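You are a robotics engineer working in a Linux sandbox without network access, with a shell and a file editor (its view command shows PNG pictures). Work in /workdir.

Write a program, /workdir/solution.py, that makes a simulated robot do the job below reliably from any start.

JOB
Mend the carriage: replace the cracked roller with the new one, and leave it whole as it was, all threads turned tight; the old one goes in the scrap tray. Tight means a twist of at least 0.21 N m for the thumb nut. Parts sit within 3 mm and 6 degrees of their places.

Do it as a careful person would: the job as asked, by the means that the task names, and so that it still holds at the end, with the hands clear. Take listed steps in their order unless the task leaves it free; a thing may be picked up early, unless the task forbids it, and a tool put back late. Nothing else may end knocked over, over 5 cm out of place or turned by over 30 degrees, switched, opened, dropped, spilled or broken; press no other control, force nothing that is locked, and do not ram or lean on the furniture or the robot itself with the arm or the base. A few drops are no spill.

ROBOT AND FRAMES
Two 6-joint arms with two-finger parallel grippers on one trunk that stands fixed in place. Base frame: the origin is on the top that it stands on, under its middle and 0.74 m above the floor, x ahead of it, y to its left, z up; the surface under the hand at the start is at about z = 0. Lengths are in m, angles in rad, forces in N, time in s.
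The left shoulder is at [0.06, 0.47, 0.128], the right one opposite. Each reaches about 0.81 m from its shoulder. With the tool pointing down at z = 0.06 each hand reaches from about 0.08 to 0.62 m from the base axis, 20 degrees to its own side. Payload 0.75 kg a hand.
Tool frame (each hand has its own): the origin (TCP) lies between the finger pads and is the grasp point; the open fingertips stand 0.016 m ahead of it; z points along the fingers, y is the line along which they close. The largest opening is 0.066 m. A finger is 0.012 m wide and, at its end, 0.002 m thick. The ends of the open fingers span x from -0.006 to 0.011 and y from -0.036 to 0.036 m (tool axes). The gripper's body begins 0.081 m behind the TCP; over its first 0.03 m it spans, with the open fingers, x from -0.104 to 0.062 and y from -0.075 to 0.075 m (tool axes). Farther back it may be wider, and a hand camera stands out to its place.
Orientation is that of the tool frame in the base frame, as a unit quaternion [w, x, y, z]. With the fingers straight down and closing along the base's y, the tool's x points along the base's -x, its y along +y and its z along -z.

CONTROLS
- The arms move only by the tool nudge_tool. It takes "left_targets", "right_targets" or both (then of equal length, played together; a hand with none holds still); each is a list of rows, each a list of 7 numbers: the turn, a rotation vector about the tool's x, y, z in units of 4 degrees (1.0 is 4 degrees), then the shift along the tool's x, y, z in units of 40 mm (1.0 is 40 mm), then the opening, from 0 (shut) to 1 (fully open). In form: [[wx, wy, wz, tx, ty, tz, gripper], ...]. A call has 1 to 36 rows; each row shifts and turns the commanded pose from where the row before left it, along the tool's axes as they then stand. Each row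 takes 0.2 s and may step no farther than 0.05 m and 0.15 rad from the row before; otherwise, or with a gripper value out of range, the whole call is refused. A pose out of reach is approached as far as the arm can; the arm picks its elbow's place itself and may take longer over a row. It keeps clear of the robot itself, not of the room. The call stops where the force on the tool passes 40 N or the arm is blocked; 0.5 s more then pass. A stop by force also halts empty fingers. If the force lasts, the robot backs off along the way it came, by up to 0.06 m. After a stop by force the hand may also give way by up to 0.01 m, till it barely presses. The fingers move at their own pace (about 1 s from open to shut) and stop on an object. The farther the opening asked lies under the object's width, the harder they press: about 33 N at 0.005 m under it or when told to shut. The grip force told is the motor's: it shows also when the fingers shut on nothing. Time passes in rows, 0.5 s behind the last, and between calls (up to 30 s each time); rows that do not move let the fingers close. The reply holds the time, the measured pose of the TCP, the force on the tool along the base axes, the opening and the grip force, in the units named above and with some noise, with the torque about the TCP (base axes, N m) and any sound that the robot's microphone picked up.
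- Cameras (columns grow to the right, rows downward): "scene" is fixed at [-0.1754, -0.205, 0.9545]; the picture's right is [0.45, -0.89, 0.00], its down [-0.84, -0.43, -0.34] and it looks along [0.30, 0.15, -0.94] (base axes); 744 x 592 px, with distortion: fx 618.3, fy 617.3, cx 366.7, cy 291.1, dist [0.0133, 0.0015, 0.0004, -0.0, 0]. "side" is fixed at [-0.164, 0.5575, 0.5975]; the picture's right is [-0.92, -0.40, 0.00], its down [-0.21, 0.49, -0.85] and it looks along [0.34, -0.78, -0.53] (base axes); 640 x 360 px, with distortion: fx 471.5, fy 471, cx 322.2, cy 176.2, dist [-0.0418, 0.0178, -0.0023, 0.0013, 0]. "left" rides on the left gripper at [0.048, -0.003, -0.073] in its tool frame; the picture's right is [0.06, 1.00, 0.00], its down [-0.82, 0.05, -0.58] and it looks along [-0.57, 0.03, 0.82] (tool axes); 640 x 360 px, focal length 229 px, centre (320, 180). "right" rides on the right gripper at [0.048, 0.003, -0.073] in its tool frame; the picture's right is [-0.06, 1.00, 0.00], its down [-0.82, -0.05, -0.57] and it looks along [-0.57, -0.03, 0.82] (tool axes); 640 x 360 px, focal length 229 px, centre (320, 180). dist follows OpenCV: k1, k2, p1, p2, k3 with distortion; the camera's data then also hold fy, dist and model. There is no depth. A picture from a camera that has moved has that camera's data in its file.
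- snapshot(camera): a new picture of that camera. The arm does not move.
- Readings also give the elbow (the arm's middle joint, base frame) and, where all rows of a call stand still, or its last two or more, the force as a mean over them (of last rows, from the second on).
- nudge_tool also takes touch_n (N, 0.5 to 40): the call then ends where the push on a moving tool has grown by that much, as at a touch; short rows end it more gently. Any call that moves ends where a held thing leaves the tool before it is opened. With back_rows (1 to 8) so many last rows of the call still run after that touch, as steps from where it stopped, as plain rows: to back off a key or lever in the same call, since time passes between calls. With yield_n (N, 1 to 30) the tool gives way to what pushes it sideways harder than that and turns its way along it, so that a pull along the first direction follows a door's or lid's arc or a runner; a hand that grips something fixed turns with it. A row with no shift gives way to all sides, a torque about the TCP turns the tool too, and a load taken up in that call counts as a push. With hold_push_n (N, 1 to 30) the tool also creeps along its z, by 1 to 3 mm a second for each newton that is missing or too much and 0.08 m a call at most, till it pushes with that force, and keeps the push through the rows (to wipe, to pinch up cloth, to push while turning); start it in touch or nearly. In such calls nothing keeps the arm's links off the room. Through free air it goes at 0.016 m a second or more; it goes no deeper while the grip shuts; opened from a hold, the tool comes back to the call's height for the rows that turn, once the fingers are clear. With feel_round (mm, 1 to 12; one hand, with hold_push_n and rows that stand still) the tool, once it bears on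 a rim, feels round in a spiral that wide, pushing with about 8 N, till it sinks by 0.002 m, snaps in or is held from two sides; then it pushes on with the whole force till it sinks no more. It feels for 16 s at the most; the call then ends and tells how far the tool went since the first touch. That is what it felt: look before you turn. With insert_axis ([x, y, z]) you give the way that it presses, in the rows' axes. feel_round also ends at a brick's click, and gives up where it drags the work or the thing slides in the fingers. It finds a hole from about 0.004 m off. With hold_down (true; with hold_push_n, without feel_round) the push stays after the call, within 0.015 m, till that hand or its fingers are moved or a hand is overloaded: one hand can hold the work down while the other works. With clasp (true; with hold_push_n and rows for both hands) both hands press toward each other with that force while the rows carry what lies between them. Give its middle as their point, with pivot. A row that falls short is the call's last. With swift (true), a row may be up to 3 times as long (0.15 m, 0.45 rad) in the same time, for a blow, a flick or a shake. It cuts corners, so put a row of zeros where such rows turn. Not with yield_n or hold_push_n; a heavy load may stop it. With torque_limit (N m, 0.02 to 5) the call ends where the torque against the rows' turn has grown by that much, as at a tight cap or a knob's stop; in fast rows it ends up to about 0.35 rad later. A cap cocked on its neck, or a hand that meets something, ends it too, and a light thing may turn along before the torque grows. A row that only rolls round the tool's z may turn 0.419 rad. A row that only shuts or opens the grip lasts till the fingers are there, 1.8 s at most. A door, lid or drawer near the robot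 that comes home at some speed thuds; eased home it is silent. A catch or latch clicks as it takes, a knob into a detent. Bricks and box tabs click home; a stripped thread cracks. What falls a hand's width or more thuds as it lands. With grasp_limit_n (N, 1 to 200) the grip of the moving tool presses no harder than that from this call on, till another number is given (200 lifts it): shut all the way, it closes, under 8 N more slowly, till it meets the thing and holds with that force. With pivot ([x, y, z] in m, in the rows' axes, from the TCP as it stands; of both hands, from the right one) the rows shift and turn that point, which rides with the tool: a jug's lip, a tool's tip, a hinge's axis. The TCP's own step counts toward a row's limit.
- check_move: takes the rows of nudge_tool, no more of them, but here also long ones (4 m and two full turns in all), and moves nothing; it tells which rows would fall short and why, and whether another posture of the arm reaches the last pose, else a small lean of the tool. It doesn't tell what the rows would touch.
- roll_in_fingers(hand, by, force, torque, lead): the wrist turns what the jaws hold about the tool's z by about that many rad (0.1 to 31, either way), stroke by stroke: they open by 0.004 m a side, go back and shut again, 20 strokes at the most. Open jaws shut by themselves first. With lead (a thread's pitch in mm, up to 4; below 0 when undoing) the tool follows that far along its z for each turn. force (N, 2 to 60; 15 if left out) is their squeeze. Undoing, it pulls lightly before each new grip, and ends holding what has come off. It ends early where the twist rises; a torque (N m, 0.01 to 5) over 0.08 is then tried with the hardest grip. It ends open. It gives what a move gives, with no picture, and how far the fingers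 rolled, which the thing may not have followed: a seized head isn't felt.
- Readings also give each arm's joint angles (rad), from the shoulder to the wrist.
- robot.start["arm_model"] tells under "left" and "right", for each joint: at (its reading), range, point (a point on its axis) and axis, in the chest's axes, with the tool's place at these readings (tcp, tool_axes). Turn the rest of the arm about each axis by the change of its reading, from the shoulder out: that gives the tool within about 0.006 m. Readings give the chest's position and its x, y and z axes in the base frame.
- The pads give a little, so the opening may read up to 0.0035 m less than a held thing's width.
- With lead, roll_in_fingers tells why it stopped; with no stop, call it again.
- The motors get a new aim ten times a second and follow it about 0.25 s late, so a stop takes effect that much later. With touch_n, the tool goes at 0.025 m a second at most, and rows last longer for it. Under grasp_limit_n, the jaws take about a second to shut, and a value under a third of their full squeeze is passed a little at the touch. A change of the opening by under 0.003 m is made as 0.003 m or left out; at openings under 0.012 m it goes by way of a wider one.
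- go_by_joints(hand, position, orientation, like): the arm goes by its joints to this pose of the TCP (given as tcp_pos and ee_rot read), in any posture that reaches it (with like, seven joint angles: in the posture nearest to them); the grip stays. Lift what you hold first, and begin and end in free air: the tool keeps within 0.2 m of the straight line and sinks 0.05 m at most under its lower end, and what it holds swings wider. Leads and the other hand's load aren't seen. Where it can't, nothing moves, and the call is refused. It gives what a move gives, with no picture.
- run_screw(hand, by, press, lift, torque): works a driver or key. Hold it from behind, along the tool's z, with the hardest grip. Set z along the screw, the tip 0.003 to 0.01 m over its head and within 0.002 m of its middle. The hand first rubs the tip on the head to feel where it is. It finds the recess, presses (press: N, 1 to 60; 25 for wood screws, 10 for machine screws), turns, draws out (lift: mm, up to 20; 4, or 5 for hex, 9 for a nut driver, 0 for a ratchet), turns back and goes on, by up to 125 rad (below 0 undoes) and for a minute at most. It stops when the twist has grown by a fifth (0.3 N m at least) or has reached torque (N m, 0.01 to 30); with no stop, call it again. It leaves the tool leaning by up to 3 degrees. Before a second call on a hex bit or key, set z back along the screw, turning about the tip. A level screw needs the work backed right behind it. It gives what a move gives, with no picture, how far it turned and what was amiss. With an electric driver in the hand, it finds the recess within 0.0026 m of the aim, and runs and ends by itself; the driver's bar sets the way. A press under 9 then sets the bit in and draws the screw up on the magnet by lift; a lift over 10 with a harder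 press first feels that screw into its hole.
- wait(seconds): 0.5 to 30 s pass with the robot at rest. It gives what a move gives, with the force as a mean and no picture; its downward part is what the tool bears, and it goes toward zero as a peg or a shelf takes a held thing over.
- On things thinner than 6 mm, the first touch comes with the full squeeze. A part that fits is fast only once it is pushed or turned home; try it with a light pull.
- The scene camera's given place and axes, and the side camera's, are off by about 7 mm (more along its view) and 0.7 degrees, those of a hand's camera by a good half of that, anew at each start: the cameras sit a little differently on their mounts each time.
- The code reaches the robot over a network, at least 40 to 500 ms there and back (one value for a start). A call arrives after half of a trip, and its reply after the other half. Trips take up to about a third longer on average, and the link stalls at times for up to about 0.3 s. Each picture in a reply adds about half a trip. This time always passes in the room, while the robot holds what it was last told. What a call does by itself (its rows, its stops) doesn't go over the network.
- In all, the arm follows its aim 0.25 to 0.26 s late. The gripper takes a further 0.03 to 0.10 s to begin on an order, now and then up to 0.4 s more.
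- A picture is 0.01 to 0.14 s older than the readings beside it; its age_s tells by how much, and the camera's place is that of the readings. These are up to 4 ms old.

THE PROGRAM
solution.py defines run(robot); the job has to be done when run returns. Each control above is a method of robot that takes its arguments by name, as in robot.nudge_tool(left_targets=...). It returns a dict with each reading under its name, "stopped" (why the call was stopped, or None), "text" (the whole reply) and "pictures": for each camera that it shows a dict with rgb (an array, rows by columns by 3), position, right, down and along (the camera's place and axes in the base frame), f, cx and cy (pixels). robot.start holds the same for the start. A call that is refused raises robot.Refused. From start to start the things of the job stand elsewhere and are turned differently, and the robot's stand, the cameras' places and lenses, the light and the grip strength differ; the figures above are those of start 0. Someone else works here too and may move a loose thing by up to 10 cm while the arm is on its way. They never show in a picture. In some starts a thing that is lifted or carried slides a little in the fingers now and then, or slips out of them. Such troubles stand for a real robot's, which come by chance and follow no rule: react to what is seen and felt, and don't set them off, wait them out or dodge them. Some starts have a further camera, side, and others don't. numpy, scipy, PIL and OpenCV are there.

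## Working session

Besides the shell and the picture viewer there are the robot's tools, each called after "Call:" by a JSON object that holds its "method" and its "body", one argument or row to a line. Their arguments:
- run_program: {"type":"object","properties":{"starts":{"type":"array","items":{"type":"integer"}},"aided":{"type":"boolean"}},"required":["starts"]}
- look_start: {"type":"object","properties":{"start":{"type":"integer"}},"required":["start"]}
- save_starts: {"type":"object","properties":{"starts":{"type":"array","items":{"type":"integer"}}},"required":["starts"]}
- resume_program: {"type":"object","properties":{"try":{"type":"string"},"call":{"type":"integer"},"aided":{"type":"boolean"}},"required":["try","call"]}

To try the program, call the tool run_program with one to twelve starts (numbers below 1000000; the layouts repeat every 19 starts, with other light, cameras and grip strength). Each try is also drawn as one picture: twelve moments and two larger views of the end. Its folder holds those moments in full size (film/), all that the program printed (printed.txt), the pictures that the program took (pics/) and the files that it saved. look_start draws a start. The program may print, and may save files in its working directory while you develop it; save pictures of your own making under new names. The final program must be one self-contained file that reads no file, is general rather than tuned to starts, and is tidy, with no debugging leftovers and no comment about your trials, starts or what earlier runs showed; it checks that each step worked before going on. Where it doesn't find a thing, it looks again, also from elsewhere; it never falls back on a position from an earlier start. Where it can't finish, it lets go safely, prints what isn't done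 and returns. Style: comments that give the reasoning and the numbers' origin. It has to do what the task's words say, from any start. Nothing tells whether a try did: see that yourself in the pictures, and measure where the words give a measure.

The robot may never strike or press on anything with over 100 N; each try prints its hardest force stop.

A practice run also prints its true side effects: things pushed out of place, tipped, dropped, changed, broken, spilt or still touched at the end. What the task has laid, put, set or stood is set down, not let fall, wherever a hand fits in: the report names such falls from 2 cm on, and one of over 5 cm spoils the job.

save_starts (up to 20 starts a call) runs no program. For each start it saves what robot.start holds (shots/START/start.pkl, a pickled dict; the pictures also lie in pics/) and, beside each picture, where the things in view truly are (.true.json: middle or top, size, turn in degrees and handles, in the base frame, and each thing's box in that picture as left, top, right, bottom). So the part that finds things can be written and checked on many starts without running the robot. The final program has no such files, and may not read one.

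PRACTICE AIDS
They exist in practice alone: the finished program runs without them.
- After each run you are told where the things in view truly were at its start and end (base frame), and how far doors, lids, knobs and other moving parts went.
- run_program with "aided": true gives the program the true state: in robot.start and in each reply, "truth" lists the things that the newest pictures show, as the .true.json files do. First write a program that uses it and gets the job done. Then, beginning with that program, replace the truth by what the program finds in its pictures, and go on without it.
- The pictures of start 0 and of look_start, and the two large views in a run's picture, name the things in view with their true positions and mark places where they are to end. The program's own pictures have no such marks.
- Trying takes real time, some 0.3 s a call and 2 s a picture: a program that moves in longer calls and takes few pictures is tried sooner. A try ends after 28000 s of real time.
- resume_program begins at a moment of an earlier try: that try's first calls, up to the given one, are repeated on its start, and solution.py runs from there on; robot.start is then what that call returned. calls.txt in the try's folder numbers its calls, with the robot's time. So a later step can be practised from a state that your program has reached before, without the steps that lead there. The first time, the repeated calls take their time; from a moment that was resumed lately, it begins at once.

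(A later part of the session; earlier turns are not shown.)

```bash
cd /workdir && cat src/35_plan.py src/40_arm.py
```

```text
# ---------------------------------------------------------------- finding things from afar

class Plan:
    """A picture redrawn as seen from straight above: a square of a level plane round `centre`."""

    def __init__(self, picture, centre, half, z, cell=2 * MM):
        steps = np.arange(-half, half + cell / 2, cell)
        self.picture, self.cell = picture, cell
        self.points = grid(centre[0] + steps, centre[1] + steps, [z]).reshape(len(steps), -1, 3)
        local = apply(inverse(picture.camera), self.points)
        self.pixels = picture.pixels(local)
        # Far off the axis the distortion's formula folds back into the picture.
        ahead = np.linalg.norm(local[..., :2], axis=-1) < 1.7 * local[..., 2]
        self.seen = ahead & picture.covers(self.pixels) & (sample(picture.hidden, self.pixels) < 0.1)

    def leave_out(self, shape, place, margin):
        """Counts as unseen what lies behind that shape."""
        points, eye = (apply(inverse(place), at) for at in (self.points.reshape(-1, 3), self.picture.camera[:3, 3]))
        self.seen &= ~shape.hides(points, eye, margin).reshape(self.seen.shape)

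    def shows(self, stuff):
        return sample(self.picture.shows(stuff), self.pixels) * self.seen

    def mean(self, values, mask):
        """The mean under a mask round each cell; it fades where over 40 % of the mask is unseen."""
        kernel = (mask / mask.sum()).astype(np.float32)
        total, seen = (cv2.filter2D(image.astype(np.float32), -1, kernel, borderType=cv2.BORDER_CONSTANT)
                       for image in (values, self.seen))
        return total / np.maximum(seen, 0.6)

    def find(self, shape, allowed=True, yaws=None, on_top=True):
        """The best place for a shape, with a score from 0 to 1: its colour within, the top around."""
        colour, top = self.shows(shape.colour), self.shows("top")
        count = int((shape.extent + 25 * MM) / self.cell)
        steps = np.arange(-count, count + 1) * self.cell
        offsets = grid(steps, steps, [0]).reshape(len(steps), -1, 3)
        if yaws is None:
            yaws = [0] if shape.round else np.arange(-90, 90, 4) * DEG
        best, place = 0.0, None
        for yaw in yaws:
            within, around = shape.bands(apply(upright(yaw=-yaw), offsets))
            contrast = self.mean(colour, within) - self.mean(colour, around)
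            setting = self.mean(top, around) if on_top else 0.7 + 0.3 * self.mean(top, around)
            score = np.maximum(contrast, 0) * setting * (1 - self.mean(top, within)) * allowed
            if score.max() > best:
                best, place = score.max(), upright(*self.points.reshape(-1, 3)[score.argmax(), :2], 0, yaw)
        return place, best / shape.share
# ---------------------------------------------------------------- one arm

JOINTS = [0, 1, 3, 4, 5, 6]  # the third of the seven readings is no joint on this arm
WAIST, SHOULDER, ELBOW, FOREARM, WRIST, ROLL = range(6)
# A joint rests until its command is this far from it (rad; measured by reversing small steps).
FRICTION = np.array([4.5, 11, 7.5, 2.5, 3, 4.5]) * 1e-3
# What the joint offsets don't explain of the true pose: 0.15 degrees and 0.5 mm, as measured.
LOCAL_SPREAD = np.diag(np.r_[[0.15 * DEG] * 3, [0.5 * MM] * 3] ** 2)


class Arm:
    """Moves one hand to true poses in the jig's frame.

    The readings are off by up to 6 degrees, mostly through a fixed offset in each joint. The
    state holds these six offsets, the jig's place in the base frame (x, y, z, yaw) and a small
    local remainder (six numbers). Every picture of the jig improves it, as in a Kalman filter.
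    """

    def __init__(self, robot, side):
        self.robot, self.side, self.sign = robot, side, 1 if side == "left" else -1
        model, chest = robot.start["arm_model"][side], np.array(robot.start["chest position"])
        self.model_angles = np.array(model["at"])[JOINTS]
        self.limits = np.array(model["range"])[JOINTS]
        self.points = np.array(model["point"])[JOINTS] + chest
        self.axes = np.array(model["axis"])[JOINTS]
        self.axes /= np.linalg.norm(self.axes, axis=1, keepdims=True)
        self.model_tool = pose(nearest_rotation(np.transpose(model["tool_axes"])), model["tcp"] + chest)
        self.state = np.zeros(16)
        self.spread = np.diag(np.r_[np.array([2, 0.6, 1, 3, 3, 2]) * DEG, 18 * MM, 18 * MM, 3 * MM, 1.5 * DEG,
                                    np.zeros(6)] ** 2)
        self.spread[10:, 10:] = LOCAL_SPREAD
        self.grip, self.load = WIDE_OPEN, None
        self.angles = self.model_angles
        self.take_reply(robot.start, lost_aim=True)
        # The camera's place in the tool's frame, as stated and as it truly is.
        self.stated_mount = inverse(self.forward(self.angles)) @ Picture(robot.start["pictures"][side]).given_pose
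        self.mount = self.stated_mount

    # ---- kinematics

    def links(self, angles):
        """How the base and each of the six links have moved from the model's posture."""
        turns = Rotation.from_rotvec(self.axes * (angles - self.model_angles)[:, None]).as_matrix()
        links = [np.eye(4)]
        for turn, point in zip(turns, self.points):
            links.append(links[-1] @ pose(turn, point - turn @ point))
        return np.array(links)

    def forward(self, angles):
        return self.links(angles)[-1] @ self.model_tool

    def backward(self, target, angles):
        """Newton's method for the joint angles near those given; None where the pose is out of reach."""
        for _ in range(20):
            links = self.links(angles)
            tool = links[-1] @ self.model_tool
            error = untwist(pose(target[:3, :3] @ tool[:3, :3].T, (target - tool)[:3, 3]))
            if abs(error).max() < 1e-6:
                return angles
            axes, points = (np.einsum("nij,nj->ni", links[:-1, :3, :3], at) for at in (self.axes, self.points))
            slope = np.c_[axes, np.cross(axes, tool[:3, 3] - points - links[:-1, :3, 3])].T
            step = np.linalg.lstsq(slope, error, rcond=1e-3)[0]
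            angles = angles + step * min(1, 0.5 / abs(step).max())
        return None

    def true_pose(self, angles, state=None):
        state = self.state if state is None else state
        return inverse(upright(*state[6:10])) @ self.forward(angles + state[:6]) @ twist(state[10:])

    def true_backward(self, target, angles):
        offsets = self.state[:6]
        angles = self.backward(upright(*self.state[6:10]) @ target @ inverse(twist(self.state[10:])), angles + offsets)
        return None if angles is None else angles - offsets

    def is_sound(self, angles, margin):
        """Whether a posture keeps off the joints' ends, a straight elbow or wrist, and the mast.

        A `margin` of 1 leaves room for corrections. The forearm meets the mast when its middle
        line comes within 37 mm of the base frame's z axis.
        """
        if angles is None:
            return False
        links, spare = self.links(angles), margin * np.array([0.2, 0.1, 0.3, 1.8, 0.1, 0.2])
        forearm = np.linspace(*(apply(links[joint], self.points[joint]) for joint in (ELBOW, WRIST)), 12)
        return ((angles > self.limits[:, 0] + spare).all() and (angles < self.limits[:, 1] - spare).all()
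                and angles[WRIST] > 0.25 + 0.2 * margin and np.hypot(*forearm.T[:2]).min() > (45 + 20 * margin) * MM)

    def angles_for(self, target, margin=1.0):
        """Joint angles with the elbow up that give a true pose, or None."""
        toward = apply(upright(*self.state[6:10]), target[:3, 3]) - self.points[WAIST]
        if np.hypot(*toward[:2]) > 0.7:
            return None
        waist = -self.sign * np.arctan2(toward[1], toward[0])
        roll = wrapped(waist + self.sign * (yaw_of(target) + self.state[9]))
        angles = self.true_backward(target, np.array([waist, 0.2, 1.6, 0, 1.35, roll]))
        return angles if self.is_sound(angles, margin) else None

    @property
    def tool(self):
        return self.true_pose(self.angles)

    @property
    def camera(self):
        return self.tool @ self.mount

    # ---- readings

    def take_reading(self, read_pose, guess):
        before = self.angles
        angles = self.backward(read_pose, guess)
        self.angles = guess if angles is None else angles
        # The local remainder belongs to one posture and fades as the joints turn.
        keep = np.exp(-np.linalg.norm(self.angles - before) / 0.4)
        self.state[10:] *= keep
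        self.spread[10:] *= keep
        self.spread[:, 10:] *= keep
        self.spread[10:, 10:] += (1 - keep ** 2) * LOCAL_SPREAD
        return self.angles - before

    def take_reply(self, reply, lost_aim=False):
        """lost_aim: the call was stopped, and the command is now about here."""
        w, x, y, z = reply[self.side + "_ee_rot"]
        read_pose = pose(Rotation.from_quat([x, y, z, w]).as_matrix(), reply[self.side + "_tcp_pos"])
        change = self.take_reading(read_pose, np.array(reply[self.side + "_joint angles"])[JOINTS])
        self.opening = reply[self.side + "_opening"]
        self.torque = np.array(reply[self.side + "_torque"])
        if lost_aim:
            self.aim, self.slack = self.angles.copy(), np.zeros(6)
        return change

    def feel_load(self):
        """The opening reads up to 3.5 mm under a held part's width; less, and the part is gone."""
        if self.load and self.opening < 2 * self.load.shape.radius - 6 * MM:
            part = self.release()
            part.lost = True
            raise Mishap(f"the {part.name} slipped out of the fingers")

    def release(self):
        part, self.load = self.load, None
        part.pose, part.holder = part.where(), None
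        return part

    def snapshot(self):
        picture = Picture(self.robot.snapshot(camera=self.side)["pictures"][self.side])
        change = self.take_reading(picture.given_pose @ inverse(self.stated_mount), self.angles)
        self.slack = np.clip(self.slack - change, -FRICTION, FRICTION)
        picture.hidden = finger_shadow(picture, inverse(self.mount), self.opening)
        return picture

    def calibrate_mount(self, picture):
        """Finds where the camera truly sits from the outline of the open fingers."""
        def to_camera(state):
            return inverse(self.stated_mount @ twist(state))

        # The fingers are the darkest third of the picture's lower half.
        side = 2 * ramp(picture.light - np.percentile(picture.light[200:], 30), 0.55, 0.2) - 1
        edge = finger_edges(WIDE_OPEN)
        shifts = grid([0], [0], [0], *[np.linspace(-12, 12, 17)] * 2, np.linspace(-24, 24, 17))
        start = best_start(picture, to_camera, edge, side, shifts * MM, 4)
        spread = np.diag(np.r_[[0.2 * DEG] * 3, 4 * MM, 4 * MM, 8 * MM] ** 2)
        fit = Fit(picture, lambda state: [to_camera(state)], lambda *_: [(0, edge, side)], spread, (12, 6, 3, 2), start)
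        if fit.share > 0.45:
            self.mount = inverse(to_camera(fit.state))
            picture.hidden = finger_shadow(picture, inverse(self.mount), self.opening)
        return fit.share > 0.45

    # ---- moves

    def play(self, path, relax=False, **options):
        """Sends the joints along a path of angles, each with the lead that its friction needs.

        A joint that keeps its lead creeps on by up to 4 mm when shaken; `relax` takes the leads off.
        """
        rows, aim, slack, angles = [], self.aim, self.slack, self.angles
        for goal in path:
            turning = abs(goal - angles) > 1e-3
            lead = np.where(turning, np.sign(goal - angles) * FRICTION, 0 if relax else slack)
            new_aim = aim + np.where(turning, goal - angles, 0) + lead - slack
            step = untwist(inverse(self.forward(aim)) @ self.forward(new_aim))
            rows.append([*step[:3] / (4 * DEG), *step[3:] / 0.04, self.grip / WIDE_OPEN])
            aim, slack, angles = new_aim, lead, np.where(turning, goal, angles)
        reply = self.robot.nudge_tool(**{self.side + "_targets": np.array(rows).tolist()}, **options)
        stopped = reply["stopped"] or next((key for key in reply if "out of reach" in key), None)
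        change = self.take_reply(reply, lost_aim=bool(stopped))
        if not stopped:
            left_over = np.clip(self.slack + (aim - self.aim) - change, -FRICTION, FRICTION)
            self.slack = np.where((abs(change) > 3e-3) & (change * slack > 0), slack, left_over)
            self.aim = aim
        self.feel_load()
        if stopped:
            raise Mishap(f"the {self.side} arm was stopped: {stopped}")

    def turning(self, start, goal, step):
        """Postures from start to goal, without the start, in even steps that each fit into a row."""
        change = untwist(inverse(self.forward(start)) @ self.forward(goal))
        if np.linalg.norm(change[3:]) < 1.1 * step and np.linalg.norm(change[:3]) < 0.105 and abs(goal - start).max() < 0.25:
            return [goal]
        middle = (start + goal) / 2
        return self.turning(start, middle, step) + self.turning(middle, goal, step)

    def line(self, start, angles, target, step):
        """Poses along a straight line, at most `step` and 0.1 rad apart, without the start."""
        yaws = [yaw_of(tool) for tool in (start, target)]
        leans = [untwist(inverse(pointing_down(0, 0, 0, yaw)) @ tool)[:3] for yaw, tool in zip(yaws, (start, target))]
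        turn, goal = wrapped(yaws[1] - yaws[0]), self.angles_for(target, 0.2)
        if goal is not None:  # the last joint decides which way round, which may be the long way
            by_joints = self.sign * ((goal - angles)[ROLL] - (goal - angles)[WAIST])
            turn = by_joints + wrapped(turn - by_joints)
        shift, lean = target[:3, 3] - start[:3, 3], leans[1] - leans[0]
        count = int(max(np.linalg.norm(shift) / step, (abs(turn) + np.linalg.norm(lean)) / 0.1)) + 1
        return [pointing_down(*start[:3, 3] + shift * share, yaws[0] + turn * share)
                @ twist(np.r_[leans[0] + lean * share, 0, 0, 0]) for share in np.arange(1, count + 1) / count]

    def path_through(self, targets, step):
        """Postures from the present one along straight lines through true poses.

        Where the arm cannot follow a line, its joints turn evenly to where it can again.
        """
        path, here = [self.angles], self.tool
        for target in targets:
            for tool in self.line(here, path[-1], target, step):
                angles = self.true_backward(tool, path[-1])
                if not self.is_sound(angles, 0.2):
                    angles = self.angles_for(tool, 0.2)
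                if angles is not None:
                    path += self.turning(path[-1], angles, step)
            here = target
        if angles is None:
            raise Mishap(f"the {self.side} arm cannot reach {np.round(here[:3, 3], 3)}")
        return path

    def move(self, *targets, step=25 * MM, **options):
        """Straight lines through true poses; `step` is the length of a row (0.2 s)."""
        path = self.path_through(targets, step)
        # Short last rows let the joints creep up to the goal and not swing past it.
        path = path[1:-1] + [path[-2] + (path[-1] - path[-2]) * share for share in (0.6, 0.9, 1)]
        for first in range(0, len(path), 36):
            self.play(path[first:first + 36], **options)

    def roll(self, turn, rate=0.4, **options):
        """Turns the last joint alone; above zero is anticlockwise as seen from above."""
        count = int(abs(turn) / rate) + 1
        rows = [[0, 0, -turn / count / (4 * DEG), 0, 0, 0, self.grip / WIDE_OPEN]] * count
        reply = self.robot.nudge_tool(**{self.side + "_targets": rows}, **options)
        self.aim[ROLL] += self.sign * turn
        self.slack[ROLL] += self.sign * turn
        change = self.take_reply(reply, lost_aim=bool(reply["stopped"]))
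        if not reply["stopped"]:
            self.slack = np.clip(self.slack - change, -FRICTION, FRICTION)
        return reply

    def settle(self, target, point=(0, 0, 0), within=1.0 * MM, height_within=1.2 * MM, yaw_within=2 * DEG):
        """Brings a point that rides with the tool to where the target pose has it.

        The big joints stick and then jump by a millimetre or two, so the last bit is done with
        the wrist's joints, which have a short lever, and the shoulder, which mostly lifts.
        """
        def error(angles):
            tool = self.true_pose(angles)
            turn = untwist(pose(target[:3, :3] @ tool[:3, :3].T))[:3]
            return np.r_[turn, apply(target, point) - apply(tool, point)]

        for patience in np.linspace(1, 1.7, 8):
            off = error(self.angles) / patience
            level, high, turned = np.hypot(*off[3:5]), abs(off[5]) > height_within, abs(off[2]) > yaw_within
            off *= patience
            if level > 3 * MM or np.hypot(*off[:2]) > 1.2 * DEG:
                joints, wanted = list(range(6)), list(range(6))
            elif level > within or high or turned:
                joints = [FOREARM, WRIST] + [SHOULDER] * int(high) + [ROLL] * int(turned)
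                wanted = [3, 4] + [5] * int(high) + [2] * int(turned)
            else:
                return True
            goal = self.angles.copy()
            goal[joints] -= np.linalg.solve(derivative(error, goal)[np.ix_(wanted, joints)], off[wanted])
            if not self.is_sound(goal, 0.1):
                break
            self.play((self.turning(self.angles, goal, 9 * MM) + [goal])[:36])
        return False

        self.grip = opening
        self.play([self.angles] * 2, relax=True)


class Trouble(Exception):
    """A step that could not be done."""


class Mishap(Trouble):
    """A part got away or a move was stopped; the step can be begun anew."""
```

```bash
cd /workdir && cat src/50_bench.py
```

```text
# ---------------------------------------------------------------- the things on the bench

# How far a part may be from a guess, as three turns and three shifts: lying flat on the top,
# or flat on something else, on its stud or pin, between the fingers (tool axes), and fallen anyhow.
LYING = [0.5 * DEG, 0.5 * DEG, 4 * DEG, 5 * MM, 5 * MM, 1 * MM]
LEVEL = [1 * DEG, 1 * DEG, 4 * DEG, 5 * MM, 5 * MM, 8 * MM]
ON_POST = [1 * DEG, 1 * DEG, 0.5 * DEG, 0.7 * MM, 0.7 * MM, 4 * MM]
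HELD = [1 * DEG, 3 * DEG, 3 * DEG, 3 * MM, 0.5 * MM, 3 * MM]
FALLEN = [10 * DEG, 10 * DEG, 10 * DEG, 5 * MM, 5 * MM, 8 * MM]


class Thing:
    """`pose` is in the jig's frame, or in the tool's while `holder` has it; None till it is found.

    A part of the carriage also has a `seat` there, and the height `post` of its stud or pin.
    `lost` says that the thing is no longer where its pose has it.
    """

    def __init__(self, name, shape, pose=None, seat=None, post=None):
        self.name, self.shape, self.seat, self.post = name, shape, seat, post
        self.pose, self.holder, self.seated = seat if pose is None else pose, None, seat is not None
        self.lost = self.pose is None

    def where(self):
        return self.holder.tool @ self.pose if self.holder else self.pose

    def middle(self):
        return apply(self.where(), self.shape.middle)

    def on_post(self, height):
        return upright(*self.seat[:2, 3], height)


class Bench:
    """Keeps track of the things and measures them, and the hands, in the pictures."""

    def __init__(self, robot):
        self.robot = robot
        sides = {1: "left", -1: "right"}
        self.nuts = {s: Thing(f"{side} thumb nut", NUT, None, upright(0, s * STUD_Y, NUT_SEAT), STUD_TOP)
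                     for s, side in sides.items()}
        self.buffers = {s: Thing(f"{side} buffer", BUFFER, None, upright(0, s * STUD_Y, BUFFER_SEAT), STUD_TOP)
                        for s, side in sides.items()}
        self.deck = Thing("deck", DECK, None, upright(0, 0, DECK_SEAT), STUD_TOP)
        self.new_roller = Thing("new roller", ROLLER)
        self.rollers = [Thing("roller", ROLLER, None, upright(x, y, ROLLER_SEAT), PIN_TOP) for x, y in PINS]
        self.rollers.append(self.new_roller)
        self.tray, self.leaflet, self.mast = Thing("scrap tray", TRAY), Thing("leaflet", LEAFLET), Thing("mast", MAST)
        self.jig, self.chassis = Thing("jig", JIG, upright()), Thing("chassis", CHASSIS, upright())
        self.feet = {s: Thing("arm's foot", ARM_FOOT) for s in sides}
        self.parts = [*self.nuts.values(), *self.buffers.values(), self.deck, *self.rollers]
        self.fixed = [self.jig, self.chassis, self.leaflet, self.mast, *self.feet.values(),
                      *(Thing("stud", STUD, upright(0, s * STUD_Y)) for s in sides),
                      *(Thing("pin", PIN, upright(x, y)) for x, y in PINS)]

    def standing(self, but=()):
        return [thing for thing in self.parts + self.fixed + [self.tray]
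                if not thing.lost and not thing.holder and thing not in but]

    def tall(self):
        return [thing for thing in (self.leaflet, self.mast) if not thing.lost]

    def room(self, places, points, things):
        """For each place (a pose in the jig's frame), the least distance of its points from those things.

        The leaflet and the mast are known only from afar, so the last centimetre to them counts little.
        """
        places = np.asarray(places)
        points = points @ places[:, :3, :3].transpose(0, 2, 1) + places[:, None, :3, 3]
        least = np.ones(len(places))
        for thing in things:
            gap = thing.shape.clearance(apply(inverse(thing.pose), points)).min(1)
            least = np.minimum(least, gap - np.clip(0.8 * gap, 0, 10 * MM) * (thing in self.tall()))
        return least

    def place_robot(self, base):
        """The mast stands at the base frame's origin, and the arms under their shoulders."""
        self.mast.pose, self.mast.lost = base, False
        for sign, foot in self.feet.items():
            foot.pose, foot.lost = base @ upright(0.06, sign * 0.47), False

    # ---- the scene camera

    def find_jig(self):
        """The jig's pose in the base frame, or None.

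        The scene camera's stated place is off by up to 3 cm on the top, but for all things alike,
        so it is taken relative to the jig as it shows.
        """
        picture = Picture(self.robot.snapshot(camera="scene")["pictures"]["scene"])
        picture.camera = picture.given_pose
        jig, score = Plan(picture, (0.25, 0), 0.4, JIG_TOP, 4 * MM).find(JIG)
        if score < 0.3:
            return None
        near = Plan(picture, jig[:2, 3], 0.16, JIG_TOP, 1.5 * MM)
        jig, _ = near.find(JIG, yaws=yaw_of(jig) + np.arange(-4, 4.1, 0.5) * DEG)
        picture.camera = inverse(jig) @ picture.given_pose
        self.scene = picture
        self.place_robot(inverse(jig))
        return jig

    def look_from_afar(self):
        picture = Picture(self.robot.snapshot(camera="scene")["pictures"]["scene"])
        picture.camera = self.scene.camera
        return picture

    def find_leaflet(self):
        plan = Plan(self.scene, (0.1, 0), 0.5, 0, 4 * MM)
        # Farther than 0.3 m it is out of the way, and there the wall behind the top looks like it.
        self.leaflet.pose, score = plan.find(LEAFLET, plan.points[..., 0] < 0.3, np.arange(-45, 46, 3) * DEG)
        self.leaflet.lost = score < 0.2

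    def spot(self, picture, thing, centre=(0, 0), within=0.5, on_top=True, not_at=()):
        """Looks for a thing by its colour and size; returns its rough pose, as if flat on the top, or None."""
        cell = 2 * MM if thing.shape.extent < 0.05 else 3 * MM
        plan = Plan(picture, centre, within + thing.shape.extent + 0.02, thing.shape.height / 2, cell)
        allowed = np.linalg.norm(plan.points[..., :2] - centre, axis=-1) < within
        for place in not_at:
            allowed &= np.linalg.norm(plan.points[..., :2] - place[:2, 3], axis=-1) > thing.shape.extent
        if thing.shape.colour == "dark":  # so are the arms, which rest farther out
            allowed &= abs(apply(inverse(self.mast.pose), plan.points)[..., 1]) < 0.38
        for other in self.standing(but=[thing]):
            if other is self.leaflet:  # it has pictures of the parts on it
                plan.leave_out(LEAFLET, other.pose, 15 * MM)
            elif other is self.jig and on_top:
                allowed &= JIG.beside(plan.points) > 0
            elif other.shape.colour == thing.shape.colour:
                plan.leave_out(other.shape, other.pose, 3 * MM)
            elif other is self.deck and thing.shape.colour == "dark":
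                plan.leave_out(DECK.solids[1], other.pose, 0)
        place, score = plan.find(thing.shape, allowed, on_top=on_top)
        return place if score > 0.3 else None

    # ---- the hand cameras

    def in_view(self, picture, camera, edge, own=None, margin=2 * MM):
        """The points of an edge (jig frame) that neither the fingers nor another part hide."""
        pixels = picture.pixels(apply(inverse(camera), edge[:, :3]))
        shown = sample(picture.hidden, pixels) < 0.1
        for part in self.parts:
            if part is not own and not part.lost:
                to_part = inverse(part.where())
                shown &= ~part.shape.hides(apply(to_part, edge[:, :3]), apply(to_part, camera[:3, 3]), margin)
        return shown

    def look(self, arm):
        """Takes a picture and corrects the arm's true pose by the jig, if enough of it shows."""
        picture = arm.snapshot()
        self.place_camera(arm, picture)
        picture.camera = arm.camera
        return picture

    def place_camera(self, arm, picture):
        """The unknowns are the change of the arm's state, and the chassis' play in the jig (x, y, yaw)."""
        def camera(change):
            return arm.true_pose(arm.angles, arm.state + change[:16]) @ arm.mount

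        def frames(change):
            to_camera = inverse(camera(change))
            return to_camera, to_camera @ upright(change[16], change[17], 0, change[18])

        side = (picture.shows("jig") - picture.shows("top")) * (1 - picture.hidden)

        def edges(change, reach):
            now = camera(change)
            outline = jig_outline(now[:3, 3])
            found = [(0, outline[self.in_view(picture, now, outline)], side)]
            if reach <= 3:  # close enough not to mistake one edge for its neighbour
                rim = prism_outline(rectangle(*CHASSIS_HALF), CHASSIS_BEVEL, CHASSIS_BEVEL, now[:3, 3])
                found.append((1, rim[self.in_view(picture, now, rim)], None))
                for roller in self.rollers:
                    if roller.seated:
                        rim = moved(roller.seat, np.vstack(ROLLER.edges(now[:3, 3] - roller.seat[:3, 3])))
                        found.append((1, rim[self.in_view(picture, now, rim, roller)], None))
            return [item for item in found if len(item[1])]

        start, reaches = np.zeros(19), (8, 4, 3, 3, 2)
        if arm.spread[WRIST, WRIST] > (1.9 * DEG) ** 2:
            # The first picture: try out the offsets that shift, turn and scale the view most.
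            tries = grid(*[np.linspace(-14, 14, 19) * DEG] * 2, np.array([-4, 0, 4]) * DEG, [-0.012, 0, 0.012])
            candidates = np.zeros((len(tries), 19))
            candidates[:, [FOREARM, WRIST, ROLL, 8]] = tries
            outline = jig_outline(arm.camera[:3, 3])
            start = best_start(picture, lambda change: frames(change)[0], outline, side, candidates, 4)
            reaches = (14, 10, 6, 4, 3, 3, 2)
        spread = block_diag(arm.spread, np.diag(np.square([0.4 * MM, 0.4 * MM, 0.25 * DEG])))
        fit = Fit(picture, frames, edges, spread, reaches, start)
        if fit.count < 50 or fit.share < 0.6:
            return False
        arm.state, arm.spread = arm.state + fit.state[:16], fit.spread[:16, :16]
        return True

    def measure(self, picture, part, guess, spread, axes=np.eye(3), reaches=(10, 6, 4, 3, 2)):
        """Fits a part's pose near a guess; `spread` is that of turns and shifts along `axes`."""
        frame = pose(axes, apply(guess, part.shape.middle))
        rest, to_camera, side = inverse(frame) @ guess, inverse(picture.camera), picture.side(part.shape.colour)

        def edges(change, reach):
            now = frame @ twist(change) @ rest
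            outline, inner = part.shape.edges(apply(inverse(now), picture.camera[:3, 3]))
            found = [(outline, side)] if reach > 3 else [(outline, None), (inner, None)]
            found = [(edge[self.in_view(picture, picture.camera, moved(now, edge), part, 0.5 * MM)], by)
                     for edge, by in found if len(edge)]
            return [(0, edge, by) for edge, by in found if len(edge)]

        shown = to_camera @ frame @ np.diag([1, 1 - part.shape.squash * bool(part.holder), 1, 1])
        fit = Fit(picture, lambda change: [shown @ twist(change) @ rest], edges, np.diag(np.square(spread)), reaches)
        fit.pose = frame @ twist(fit.state) @ rest
        fit.share *= min(1, fit.count / 30)  # a few points fit anywhere
        return fit

    def measure_on_post(self, picture, part):
        """The best fit of a part on its stud or pin, at any height there."""
        heights = np.arange(part.seat[2, 3], part.post + 2 * MM, 3 * MM)
        return best_of([self.measure(picture, part, part.on_post(z), ON_POST, reaches=(4, 3, 3, 2)) for z in heights], [])

    @staticmethod
    def likely_poses(picture, shape, attitudes, middles, count):
        """Tries a shape's edges in each attitude and at each place; gives the best few poses."""
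        to_camera, side, centre = inverse(picture.camera), picture.side(shape.colour), middles.mean(0)
        tried = []
        for attitude in attitudes:
            place = pose(attitude, centre - attitude @ shape.middle)
            outline, inner = shape.edges(apply(inverse(place), picture.camera[:3, 3]))
            edge = moved(place, outline if shape.round else np.vstack([outline, inner]))
            step = 3 * project_edge(picture, to_camera, edge)[1]
            pixels = picture.pixels(apply(to_camera, edge[:, :3] + (middles - centre)[:, None]))
            within, without = pixels - step, pixels + step
            score = np.minimum(np.linalg.norm(sample(picture.logs, within) - sample(picture.logs, without), axis=2), 0.6)
            score += np.clip(sample(side, within) - sample(side, without), -1, 1) * (np.arange(len(edge)) < len(outline))
            shown = picture.covers(pixels) & (sample(picture.hidden, within) + sample(picture.hidden, without) < 0.1)
            score = (score * shown).sum(1) / (shown.sum(1) + 0.2 * len(edge) + 1)
            tried.append((score.max(), upright(*middles[score.argmax()] - centre) @ place))
        return [place for _, place in sorted(tried, key=lambda item: -item[0])[:count]]

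    def measure_load(self, picture, part):
        """Finds how a part sits between the fingers, where it may have slid or turned."""
        guess, axes, shape = part.where(), part.holder.tool[:3, :3], part.shape
        fits = [self.measure(picture, part, guess, HELD, axes, (4, 3, 3, 2))]
        if fits[0].share < 0.8:
            turns = grid([0], np.arange(-30, 31, 6), [0] if shape.round else np.arange(-12, 13, 4)) * DEG
            attitudes = axes @ Rotation.from_rotvec(turns).as_matrix() @ axes.T @ guess[:3, :3]
            middles = part.middle() + grid(np.arange(-12, 13, 1.5), [0], np.arange(-8, 13, 2)) @ axes.T * MM
            guesses = self.likely_poses(picture, shape, attitudes, middles, 3)
            guesses += [shape.upside_down(place) for place in (guess, guesses[0]) if shape.boss]
            fits += [self.measure(picture, part, place, HELD, axes, (6, 4, 3, 3, 2)) for place in guesses]
        fit = best_of(fits[:1], fits[1:])
        if fit.share > 0.55:
            part.pose = inverse(part.holder.tool) @ fit.pose

    def examine(self, picture, part, middle, spacing):
        """Fits of a part that may lie any way up, with its middle near the ray to `middle`."""
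        ray = picture.camera[:3, 3] - middle
        heights = np.arange(6, 80, 8) * MM if JIG.beside(middle) < 60 * MM else np.array([8, 14, 20]) * MM
        beside = grid(*[np.arange(-3, 4) * spacing if part.shape.round else np.arange(-1, 2) * spacing] * 2, [0])
        middles = np.vstack([middle + ray * share + beside for share in np.clip((heights - middle[2]) / ray[2], -1, 0.6)])
        guesses = self.likely_poses(picture, part.shape, part.shape.attitudes(), middles, 8)
        guesses += [part.shape.upside_down(guess) for guess in guesses[:4] if part.shape.boss]
        return [self.measure(picture, part, guess, FALLEN, reaches=reaches)
                for guess in guesses for reaches in ((8, 6, 4, 3, 3, 2), (3, 3, 3, 2))]

    def measure_steady(self, picture, part, place):
        """Fits near a pose, with the part set straight on a face or on its side."""
        axis, middle = place[:3, 2], apply(place, part.shape.middle)
        steady = axis * ((0, 0, 1) if abs(axis[2]) > np.cos(45 * DEG) else (1, 1, 0))
        turn = Rotation.align_vectors([steady], [axis])[0].as_matrix()
        return [self.measure(picture, part, guess, LEVEL)
                for guess in part.shape.either_way(pose(turn, middle - turn @ middle) @ place)]

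    def locate(self, picture, part, centre, within):
        """Finds a loose part near `centre` and how it lies; tells whether it did."""
        shape, rejected = part.shape, []
        if part is self.tray:
            place = self.spot(picture, part, centre, within)
            part.pose, part.lost = (part.pose, True) if place is None else (place, False)
            return not part.lost
        if part.seat is not None and np.linalg.norm(part.seat[:2, 3] - centre) < within:
            fit = self.measure_on_post(picture, part)
            if fit.share > 0.72:
                part.pose, part.lost = fit.pose, False
                return True
        for _ in range(3):
            flat = self.spot(picture, part, centre, within, not shape.round, rejected)
            plain, others = [], []
            if flat is not None:
                rejected.append(flat)
                plain = [self.measure(picture, part, raised(guess, -shape.lowest(guess)), LYING)
                         for guess in shape.either_way(flat)]
            if not plain or max(fit.share for fit in plain) < 0.85:
                if shape is DECK:  # on the chassis, which is of the same metal, only its cup stands out
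                    places = grid(*[np.arange(-60, 61, 3)] * 2, np.arange(10, 80, 8)) * MM + (*centre, 0)
                    cup = self.likely_poses(picture, CUP_FLOOR, [np.eye(3)], places, 1)[0]
                    others = self.examine(picture, part, cup[:3, 3] - (0, 0, 3 * MM), 3 * MM)
                elif flat is not None:
                    others = self.examine(picture, part, apply(flat, shape.middle), 2.5 * MM)
                if not part.lost:
                    others.append(self.measure(picture, part, part.pose, FALLEN))
            # Seen from above, a slight tilt looks much like none, and is far less likely.
            for fit in sorted(others, key=lambda fit: -fit.share)[:3]:
                plain += self.measure_steady(picture, part, fit.pose)
            fit = best_of(*([fit for fit in fits if self.is_credible(picture, part, fit)] for fits in (plain, others)))
            if fit:
                place = self.at_rest(picture, shape, fit.pose)
                if shape is DECK and place[:3, 0] @ part.pose[:3, 0] < 0:  # its two ends look alike
                    place = place @ upright(yaw=np.pi)
                part.pose, part.lost = place, False
                return True
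            if flat is None or shape is DECK:
                break
        part.lost = True
        return False

    def is_credible(self, picture, part, fit):
        """The carriage's straight edges can pass for a ring seen from its side.

        A true one has its colour just within its outline (least so brass that mirrors the tray),
        lies on something, and is neither inside the chassis nor inside another ring.
        """
        shape = part.shape
        if fit.share < 0.6 or fit.count < 35:
            return False
        if not shape.round:
            return True
        place = self.at_rest(picture, shape, fit.pose)
        within = shape.edges(apply(inverse(place), picture.camera[:3, 3]))[0]
        within[:, :3] += 0.18 * (shape.middle - within[:, :3])
        others = self.standing(but=[part])
        solid = [self.chassis] + [other for other in others if isinstance(other.shape, Ring)]
        return (self.share_of(picture, shape.colour, moved(place, within), part) > (0.25 if shape is NUT else 0.45)
                and (shape.lowest(place) < 8 * MM or self.room([place], shape.corners, others)[0] < 7 * MM)
                and self.room([place], np.vstack([shape.corners, shape.middle]), solid)[0] > -4 * MM)

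    def share_of(self, picture, stuff, edge, own):
        """How much of an edge's points in view show that stuff; not a number if too few are in view."""
        pixels = picture.pixels(apply(inverse(picture.camera), edge[:, :3]))
        shown = self.in_view(picture, picture.camera, edge, own) & picture.covers(pixels)
        return sample(picture.shows(stuff), pixels)[shown].mean() if shown.sum() > 5 else np.nan

    @staticmethod
    def at_rest(picture, shape, place):
        """One picture tells distance poorly, so a part that nearly touches the top is taken to."""
        if not shape.boss and place[2, 2] < 0:
            place = shape.upside_down(place)
        height = shape.lowest(place)
        if height < 3 * MM:
            ray = picture.camera[:3, 3] - place[:3, 3]
            place = upright(*-ray * height / ray[2]) @ place
        return place

    @staticmethod
    def lies_on(picture, part, stuff):
        """Whether a part that was set down hides that stuff where it should."""
        face = apply(part.pose, circle(0.7 * part.shape.radius, part.shape.height)[:, :3])
        return sample(picture.shows(stuff), picture.pixels(apply(inverse(picture.camera), face))).mean() < 0.5

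    def is_bare(self, picture, part, place, stuff):
        """Whether only that stuff shows round a place, as far as the known parts let it be seen."""
        plan = Plan(picture, place[:2, 3], part.shape.extent + 20 * MM, place[2, 3])
        for other in self.parts:
            if not other.lost:
                plan.leave_out(other.shape, other.where(), 3 * MM)
        near = plan.seen & (part.shape.beside(apply(inverse(place), plan.points)) < 14 * MM)
        return (plan.shows(stuff)[near] < 0.1).sum() < 0.06 * near.sum() + 5


def best_of(plain, others):
    """The fit with most points on an edge; the freer ones have to be clearly better."""
    rated = [(fit.share, fit) for fit in plain] + [(fit.share - 0.1, fit) for fit in others]
    return max(rated, key=lambda item: item[0])[1] if rated else None
```

```bash
cd /workdir && cat src/60_hands.py
```

```text
# ---------------------------------------------------------------- getting about, taking and putting

HOVER = 30 * MM               # from a grip back to where the fingertips are clear of the part
LOOK = 40 * MM                # and to where the camera sees a loose part well
AMPLE = 20 * MM               # more room than this round the hand is no better
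LEAN = (-55 * DEG, 38 * DEG)  # how far the hand can lean on the top before its body comes near it
YAWS = np.arange(-12, 12) * 15 * DEG


def opening_for(part):
    return min(WIDE_OPEN, 2 * part.shape.radius + 14 * MM)


def tips_over_foot(part):
    """The fingertips stay 3 mm above what a ring lies on, at the nut's head, and 2 mm above the deck's plate."""
    return {DECK: DECK.plate + 2 * MM, NUT: 4.5 * MM}.get(part.shape, 3 * MM)


def grip_on(part, place, turn, lean=0.0):
    """The tool's pose that grips a part at that place across its axis."""
    middle = part.shape.middle[2]
    tool = place @ pointing_down(0, 0, middle, turn) @ twist([0, lean, 0, 0, 0, 0])
    return backed(tool, TIP_AHEAD + tips_over_foot(part) - middle)


def tool_for(part, place, yaw):
    """The tool's pose, at about that yaw, that stands the part in the hand on that place.

    Where the hand cannot lean far enough for that, the part stands on its edge there.
    """
    turn = yaw - yaw_of(place @ inverse(part.pose))
    tool = place @ upright(yaw=turn if part.shape.round else np.pi * round(turn / np.pi)) @ inverse(part.pose)
    about = upright(*apply(part.pose, part.shape.middle))
    tool = tool @ about @ twist([0, np.clip(lean_of(tool), *LEAN) - lean_of(tool), 0, 0, 0, 0]) @ inverse(about)
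    return raised(tool, place[2, 3] - part.shape.lowest(tool @ part.pose))


def sits_square(part):
    """Whether the part in the hand is held well enough to go onto its stud or pin."""
    depth = part.pose[2, 3] - TIP_AHEAD - tips_over_foot(part)
    return (-part.pose[2, 2] > np.cos(12 * DEG) and abs(part.pose[0, 3]) < 8 * MM and -2.5 * MM < depth < 7 * MM
            and (part.shape.round or abs(part.pose[0, 1]) < np.sin(20 * DEG)))


class Hands:
    """What either arm does with a single part. Only one arm at a time is away from its rest."""

    def __init__(self, robot):
        self.bench = Bench(robot)
        self.arms = {1: Arm(robot, "left"), -1: Arm(robot, "right")}
        self.busy = None

    # ---- getting about

    @staticmethod
    def carriage_yaw(arm, part=None):
        """The camera looks along the carriage from the arm's own side, where it sees most of the jig.

        With the deck it looks across, and so sees both of its holes.
        """
        return 0 if part and part.shape is DECK else -arm.sign * np.pi / 2

    @staticmethod
    def rest_pose(arm):
        """In front of its shoulder, out of the other arm's way and of the scene camera's view."""
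        return inverse(upright(*arm.state[6:10])) @ pointing_down(0.24, arm.sign * 0.42, 0.22, -arm.sign * 0.6)

    def travel(self, arm, target):
        """Goes up only as far as the things on the way ask, across, and straight down."""
        if self.busy is not arm:
            self.rest()
        self.busy, bench = arm, self.bench
        start, points = arm.tool, hand_points(max(arm.opening, arm.grip))
        if arm.load:
            points = np.vstack([points, apply(arm.load.pose, arm.load.shape.corners)])
        low = bench.standing(but=bench.tall()) + [Thing("carriage", AIRSPACE, upright())]

        def room(route, things):
            """Someone may have moved a loose thing, so it also keeps above the tallest of those."""
            tools = np.array([arm.true_pose(angles) for angles in arm.path_through(route, 15 * MM)])
            tools = tools[np.argmax(tools[:, 2, 3] > route[0][2, 3] - MM):]
            above = min(apply(tool, points)[:, 2].min() for tool in tools) - TRAY.height
            return min(bench.room(tools, points, things).min(), above)

        def lifted(route):
            """The arm may hang up to 6 mm lower than it is asked to."""
            for height in np.arange(min(max(start[2, 3], target[2, 3]), 0.12), 0.18, 4 * MM):
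                higher = [raised(tool, max(0, height - tool[2, 3])) for tool in route]
                route = [tool if arm.angles_for(up, 0.3) is None else up for tool, up in zip(route, higher)]
                if room(route, low) > 9 * MM:
                    break
            return route

        # Near the mast or the leaflet it may have to turn at one end, or to go by the carriage.
        (x0, y0, z0), (x1, y1, z1) = start[:3, 3], target[:3, 3]
        vias = [pointing_down(*at, (z0 + z1) / 2, yaw_of(like)) for like in (start, target)
                for at in ((x1, y1) if like is start else (x0, y0), (0, (y0 + y1) / 2), (0, y0), (0, y1))]
        most = -np.inf
        for via in [[]] + [[via] for via in vias if arm.angles_for(via) is not None]:
            way = lifted([start, *via, target])
            gap = room(way, low + bench.tall())
            if gap > most + MM:
                route, most = way, gap
            if most > 5 * MM:
                break
        # On a long way the arm sags by up to 2 cm, which the separate last move takes out.
        for leg in (route, [target]):
            arm.move(*leg, step=12 * MM if arm.load else 25 * MM)

    def rest(self):
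        if self.busy:
            self.travel(self.busy, self.rest_pose(self.busy))
            self.busy = None

    def choose(self, arm, tools, costs, opening, but=(), least=-6 * MM):
        """Of these tool poses the one within reach that has most room for its cost, and that room.

        Costs are in metres of room. Where a part lies right against something, the soft arm may
        have to brush that by a few millimetres.
        """
        points = np.vstack([hand_points(opening) - (0, 0, back) for back in np.linspace(0, LOOK, 4)])
        rooms = np.minimum(self.bench.room(tools, points, self.bench.standing(but)), AMPLE)
        for index in np.argsort(np.array(costs) - rooms + (rooms < 0) * (0.1 - 20 * rooms))[:40]:
            tool = tools[index]
            if rooms[index] > least and all(arm.angles_for(at) is not None
                                            for at in (tool, raised(backed(tool, HOVER), 0.05))):
                return tool, rooms[index]
        return None, -1.0

    def best_grip(self, arm, part, place, liked=None):
        """The best grip on a part at that place, and the room round the hand; (None, -1) out of reach.

        A part that lies on its side or upside down is taken with the hand leaning, so that it
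        can be stood up by leaning the other way. So is one that stands too near to something tall.
        """
        liked = self.carriage_yaw(arm, part) if liked is None else liked
        grip, room = self.best_of_grips(arm, part, place, liked, [0]) if tilt_of(place) < 10 * DEG else (None, -1.0)
        if room < 0:
            grip, room = self.best_of_grips(arm, part, place, liked, np.arange(-180, 180, 9) * DEG)
        return grip, room

    def best_of_grips(self, arm, part, place, liked, leans):
        """A grip may be raised to clear the top, but only so little that it doesn't squeeze the part out."""
        tools, costs, points = [], [], hand_points(opening_for(part))
        for lean in leans:
            for turn in YAWS:
                tool = grip_on(part, place, turn, lean)
                rise = max(0, 2 * MM - apply(tool, points)[:, 2].min())
                if LEAN[0] <= lean_of(tool) <= LEAN[1] and abs(tool[2, 1]) < np.sin(35 * DEG) and rise < 5 * MM:
                    tools.append(raised(tool, rise))
                    costs.append(30 * MM * abs(lean - np.clip(lean, *LEAN)) + 3 * MM * abs(lean) + rise
                                 + 10 * MM * abs(tool[2, 1]) + 2 * MM * abs(wrapped(yaw_of(tool) - liked))
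                                 + 15 * MM * abs(turn) * (not part.shape.round))
        return self.choose(arm, tools, costs, opening_for(part), [part])

    def hand_for(self, arm, part):
        """The arm that takes a loose part: this one, unless only the other has room; None if neither."""
        rooms = {hand: min(self.best_grip(hand, part, part.pose)[1], 0) for hand in (arm, self.arms[-arm.sign])}
        return max(rooms, key=rooms.get) if max(rooms.values()) > -1 else None

    # ---- finding

    def look_for(self, thing, point, within, arms, turn=0.0):
        """Looks down on a point with the first of these arms that gets there; tells whether the thing is near."""
        views = [pointing_down(*point, 0.13, yaw) for yaw in YAWS]
        for arm in arms:
            costs = 2 * MM * abs(wrapped(YAWS - self.carriage_yaw(arm) - arm.sign * turn))
            view, _ = self.choose(arm, views, costs, WIDE_OPEN, least=3 * MM)
            if view is not None:
                self.travel(arm, view)
                return self.bench.locate(self.bench.look(arm), thing, point, within)
        return False

    def places_to_search(self, thing):
        """Where it last was, where the scene camera shows it, and then all round the jig."""
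        if thing.pose is not None:
            yield thing.pose[:2, 3]
        self.rest()
        place = self.bench.spot(self.bench.look_from_afar(), thing)
        if place is not None:
            yield place[:2, 3]
        own_side = 1 if thing.pose is not None and thing.pose[1, 3] > 0 else -1
        for side in (own_side, -own_side):
            for x, y in ((0, 0.03), (-0.08, 0.12), (0.08, 0.15), (0, 0.28), (-0.1, 0.26), (0.15, 0.3)):
                yield np.array([x, side * y])

    def search(self, thing, arms=None):
        """Finds a thing that has fallen or been moved."""
        def is_confirmed():
            """Amid the carriage's many edges a ring is believed only if a view from another side agrees."""
            middle = thing.middle()
            if not thing.shape.round or thing.shape.lowest(thing.pose) < 8 * MM:
                return True
            return (self.look_for(thing, middle[:2], 0.03, hands, np.pi / 2)
                    and np.linalg.norm(thing.middle() - middle) < 12 * MM)

        thing.lost = True
        for point in self.places_to_search(thing):
            hands = arms or sorted(self.arms.values(), key=lambda arm: -arm.sign * point[1] - 0.1 * (arm is self.busy))
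            if self.look_for(thing, point, 0.25, hands) and is_confirmed() and (
                    thing.shape is TRAY or self.hand_for(self.busy, thing)):
                return
            thing.lost = True
        raise Trouble(f"the {thing.name} was not found in any place where a hand can take it")

    def hover_over(self, arm, part):
        """Brings the open hand over a part, measures where that is, and gives the grip for it."""
        bench, arm.grip = self.bench, opening_for(part)
        if part.seated:
            yaw = self.carriage_yaw(arm, part)
            self.travel(arm, backed(grip_on(part, part.on_post(part.pose[2, 3]), yaw), HOVER))
            fit = bench.measure_on_post(bench.look(arm), part)
            if fit.share < 0.4:  # a part that is there has twice that
                part.lost, part.seated = True, False
                raise Mishap(f"the {part.name} does not sit where it did")
            part.pose = part.on_post((fit.pose if fit.share > 0.6 else part.pose)[2, 3])
            return grip_on(part, part.pose, yaw)
        grip, _ = self.best_grip(arm, part, part.pose)
        for _ in range(4):
            if grip is None:
                break
            arm.grip = WIDE_OPEN
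            self.travel(arm, backed(grip, LOOK))
            if not bench.locate(bench.look(arm), part, part.middle()[:2], 0.12):
                raise Mishap(f"the {part.name} is not where it was")
            before, (grip, _) = grip, self.best_grip(arm, part, part.pose, yaw_of(grip))
            change = None if grip is None else untwist(inverse(before) @ grip)
            if grip is not None and np.linalg.norm(change[3:]) < 15 * MM and np.linalg.norm(change[:3]) < 25 * DEG:
                arm.grip = opening_for(part)
                return grip
        part.lost = True
        raise Mishap(f"the {arm.side} hand found no grip on the {part.name}")

    # ---- taking and letting go

    @staticmethod
    def reach_to(arm, grip):
        """Lines up with the fingertips just above the part, and then goes down round it."""
        arm.move(backed(grip, 18 * MM))
        arm.settle(backed(grip, 18 * MM), within=1.5 * MM, height_within=2 * MM)
        arm.move(grip, step=5 * MM, touch_n=20)
        arm.settle(grip)

    @staticmethod
    def shut_on(arm, part):
        arm.set_grip(0.0)
        if abs(arm.opening + 1.5 * MM - 2 * part.shape.radius) > 3.5 * MM:
            arm.set_grip(opening_for(part))
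            part.lost, part.seated = True, False
            raise Mishap(f"the fingers did not get hold of the {part.name}")

    def take(self, arm, part):
        self.reach_to(arm, self.hover_over(arm, part))
        self.shut_on(arm, part)
        lowest, over_jig = part.shape.lowest(part.pose), JIG.beside(part.middle()) < 0
        in_hand = inverse(arm.tool) @ part.pose
        part.pose = upright(y=-apply(in_hand, part.shape.middle)[1]) @ in_hand  # the fingers centre it
        part.holder, part.seated, arm.load = arm, False, part
        arm.move(raised(arm.tool, max(15 * MM, (part.post + 6 * MM - lowest) * over_jig)), step=4 * MM)
        self.check_load(arm)

    def check_load(self, arm):
        picture = self.bench.look(arm)
        self.bench.measure_load(picture, arm.load)
        return picture

    @staticmethod
    def let_go(arm):
        part = arm.release()
        arm.set_grip(opening_for(part))
        arm.move(backed(arm.tool, HOVER), step=8 * MM)

    # ---- putting down

    def set_down(self, arm, place, yaw, stuff="green"):
        """Sets the load down on that place, unless anything but that stuff shows there."""
        part = arm.load
        self.travel(arm, raised(tool_for(part, place, yaw), TRAY.height + 10 * MM - place[2, 3]))
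        if not self.bench.is_bare(self.check_load(arm), part, place, stuff):
            return False
        tool = tool_for(part, place, yaw)
        tool = raised(tool, max(0, place[2, 3] + 1.5 * MM - apply(tool, hand_points(arm.opening))[:, 2].min()))
        arm.move(raised(tool, 10 * MM), step=8 * MM)
        arm.move(raised(tool, -1 * MM), step=3 * MM)  # the arm gives, so that is a light touch
        self.let_go(arm)
        if tilt_of(part.pose) > 10 * DEG:
            part.lost = True  # it has tipped over from its edge
        else:
            part.pose = upright(*part.pose[:2, 3], place[2, 3], yaw_of(part.pose))
            part.lost = not self.bench.lies_on(self.bench.look(arm), part, stuff)
        return True

    def parking_places(self, arm, next_arm):
        """Places clear of all known things, the nearest to the carriage first, each with the tool's yaw there.

        They lie ahead of the mast and between the arms' feet, where the top is sure to be.
        """
        bench, part = self.bench, arm.load
        places = [bench.mast.pose @ upright(x, y, 0, turn)
                  for x, y in grid(np.arange(30, 420, 15), np.arange(-330, 331, 15)) * MM
                  for turn in ([0] if part.shape.round or x < part.shape.extent else [0, np.pi / 2])]
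        liked = (-0.02, (arm.sign + next_arm.sign) * 0.09)
        places = np.array(sorted(places, key=lambda place: np.linalg.norm(place[:2, 3] - liked)))
        gaps = bench.room(places, part.shape.footprint, bench.standing())
        for gap in (30 * MM, 18 * MM, 11 * MM):
            for place in places[gaps > gap]:
                yaws = YAWS if part.shape.round else (0, np.pi)
                tools = [tool_for(part, place, yaw + yaw_of(place)) for yaw in yaws]
                costs = [2 * MM * abs(wrapped(yaw_of(tool) - self.carriage_yaw(arm, part))) for tool in tools]
                tool, _ = self.choose(arm, tools, costs, opening_for(part), least=0.6 * gap)
                if tool is not None and self.best_grip(next_arm, part, place)[1] > 0.6 * gap:
                    yield place, yaw_of(tool)

    def park(self, arm, next_arm):
        """Puts the load down where `next_arm` can take it."""
        taken = []
        for place, yaw in self.parking_places(arm, next_arm):
            if all(np.linalg.norm((place - other)[:2, 3]) > 50 * MM for other in taken):
                if self.set_down(arm, place, yaw):
                    return
                taken.append(place)
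        raise Trouble(f"there is no free place for the {arm.load.name}")

    def thread_on(self, arm, depth):
        """Slips the load over its stud or pin, and down till its foot is at `depth`."""
        part, yaw = arm.load, self.carriage_yaw(arm, arm.load)
        yaw_within = 0.4 * DEG if part.shape is DECK else 5 * DEG  # 0.4 degrees are 0.5 mm at a stud

        # A nut sinks by only 1 mm onto its stud's tip, so its being centred has to tell.
        within, below = (1.6 * MM, depth + 1.5 * MM) if part.shape is NUT else (3 * MM, part.post - 2.5 * MM)
        # Pressed on a chamfer, the soft arm slides away from its shoulder; so it aims 1 mm short.
        inward = (self.bench.feet[arm.sign].pose - part.seat)[:2, 3]
        shift = 1 * MM * inward / np.linalg.norm(inward)

        def tool_at(height):
            return tool_for(part, upright(*shift) @ part.on_post(height), yaw)

        self.travel(arm, tool_at(part.post + 11 * MM))
        for _ in range(6):
            for _ in range(2):
                self.check_load(arm)
                if not sits_square(part):
                    raise Mishap(f"the {part.name} has slid in the fingers")
                arm.settle(tool_at(part.post + 3.5 * MM), part.pose[:3, 3], 0.6 * MM, yaw_within=yaw_within)
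            arm.move(raised(arm.tool, max(part.post - 6 * MM, depth - 2 * MM) - part.where()[2, 3]), step=2 * MM)
            self.check_load(arm)
            miss = (part.where() - part.seat)[:2, 3]
            if np.linalg.norm(miss) < within and part.where()[2, 3] < below:
                break
            # It stands on the tip. Part of a miss is chance, so the aim is changed by less.
            shift -= 0.4 * np.clip(miss, -1.5 * MM, 1.5 * MM)
            arm.move(tool_at(part.post + 6 * MM), step=4 * MM)
        else:
            raise Mishap(f"the {part.name} does not go on")
        if part.where()[2, 3] > depth + 2 * MM:
            arm.move(raised(arm.tool, depth - 1.5 * MM - part.where()[2, 3]), step=3 * MM)
```

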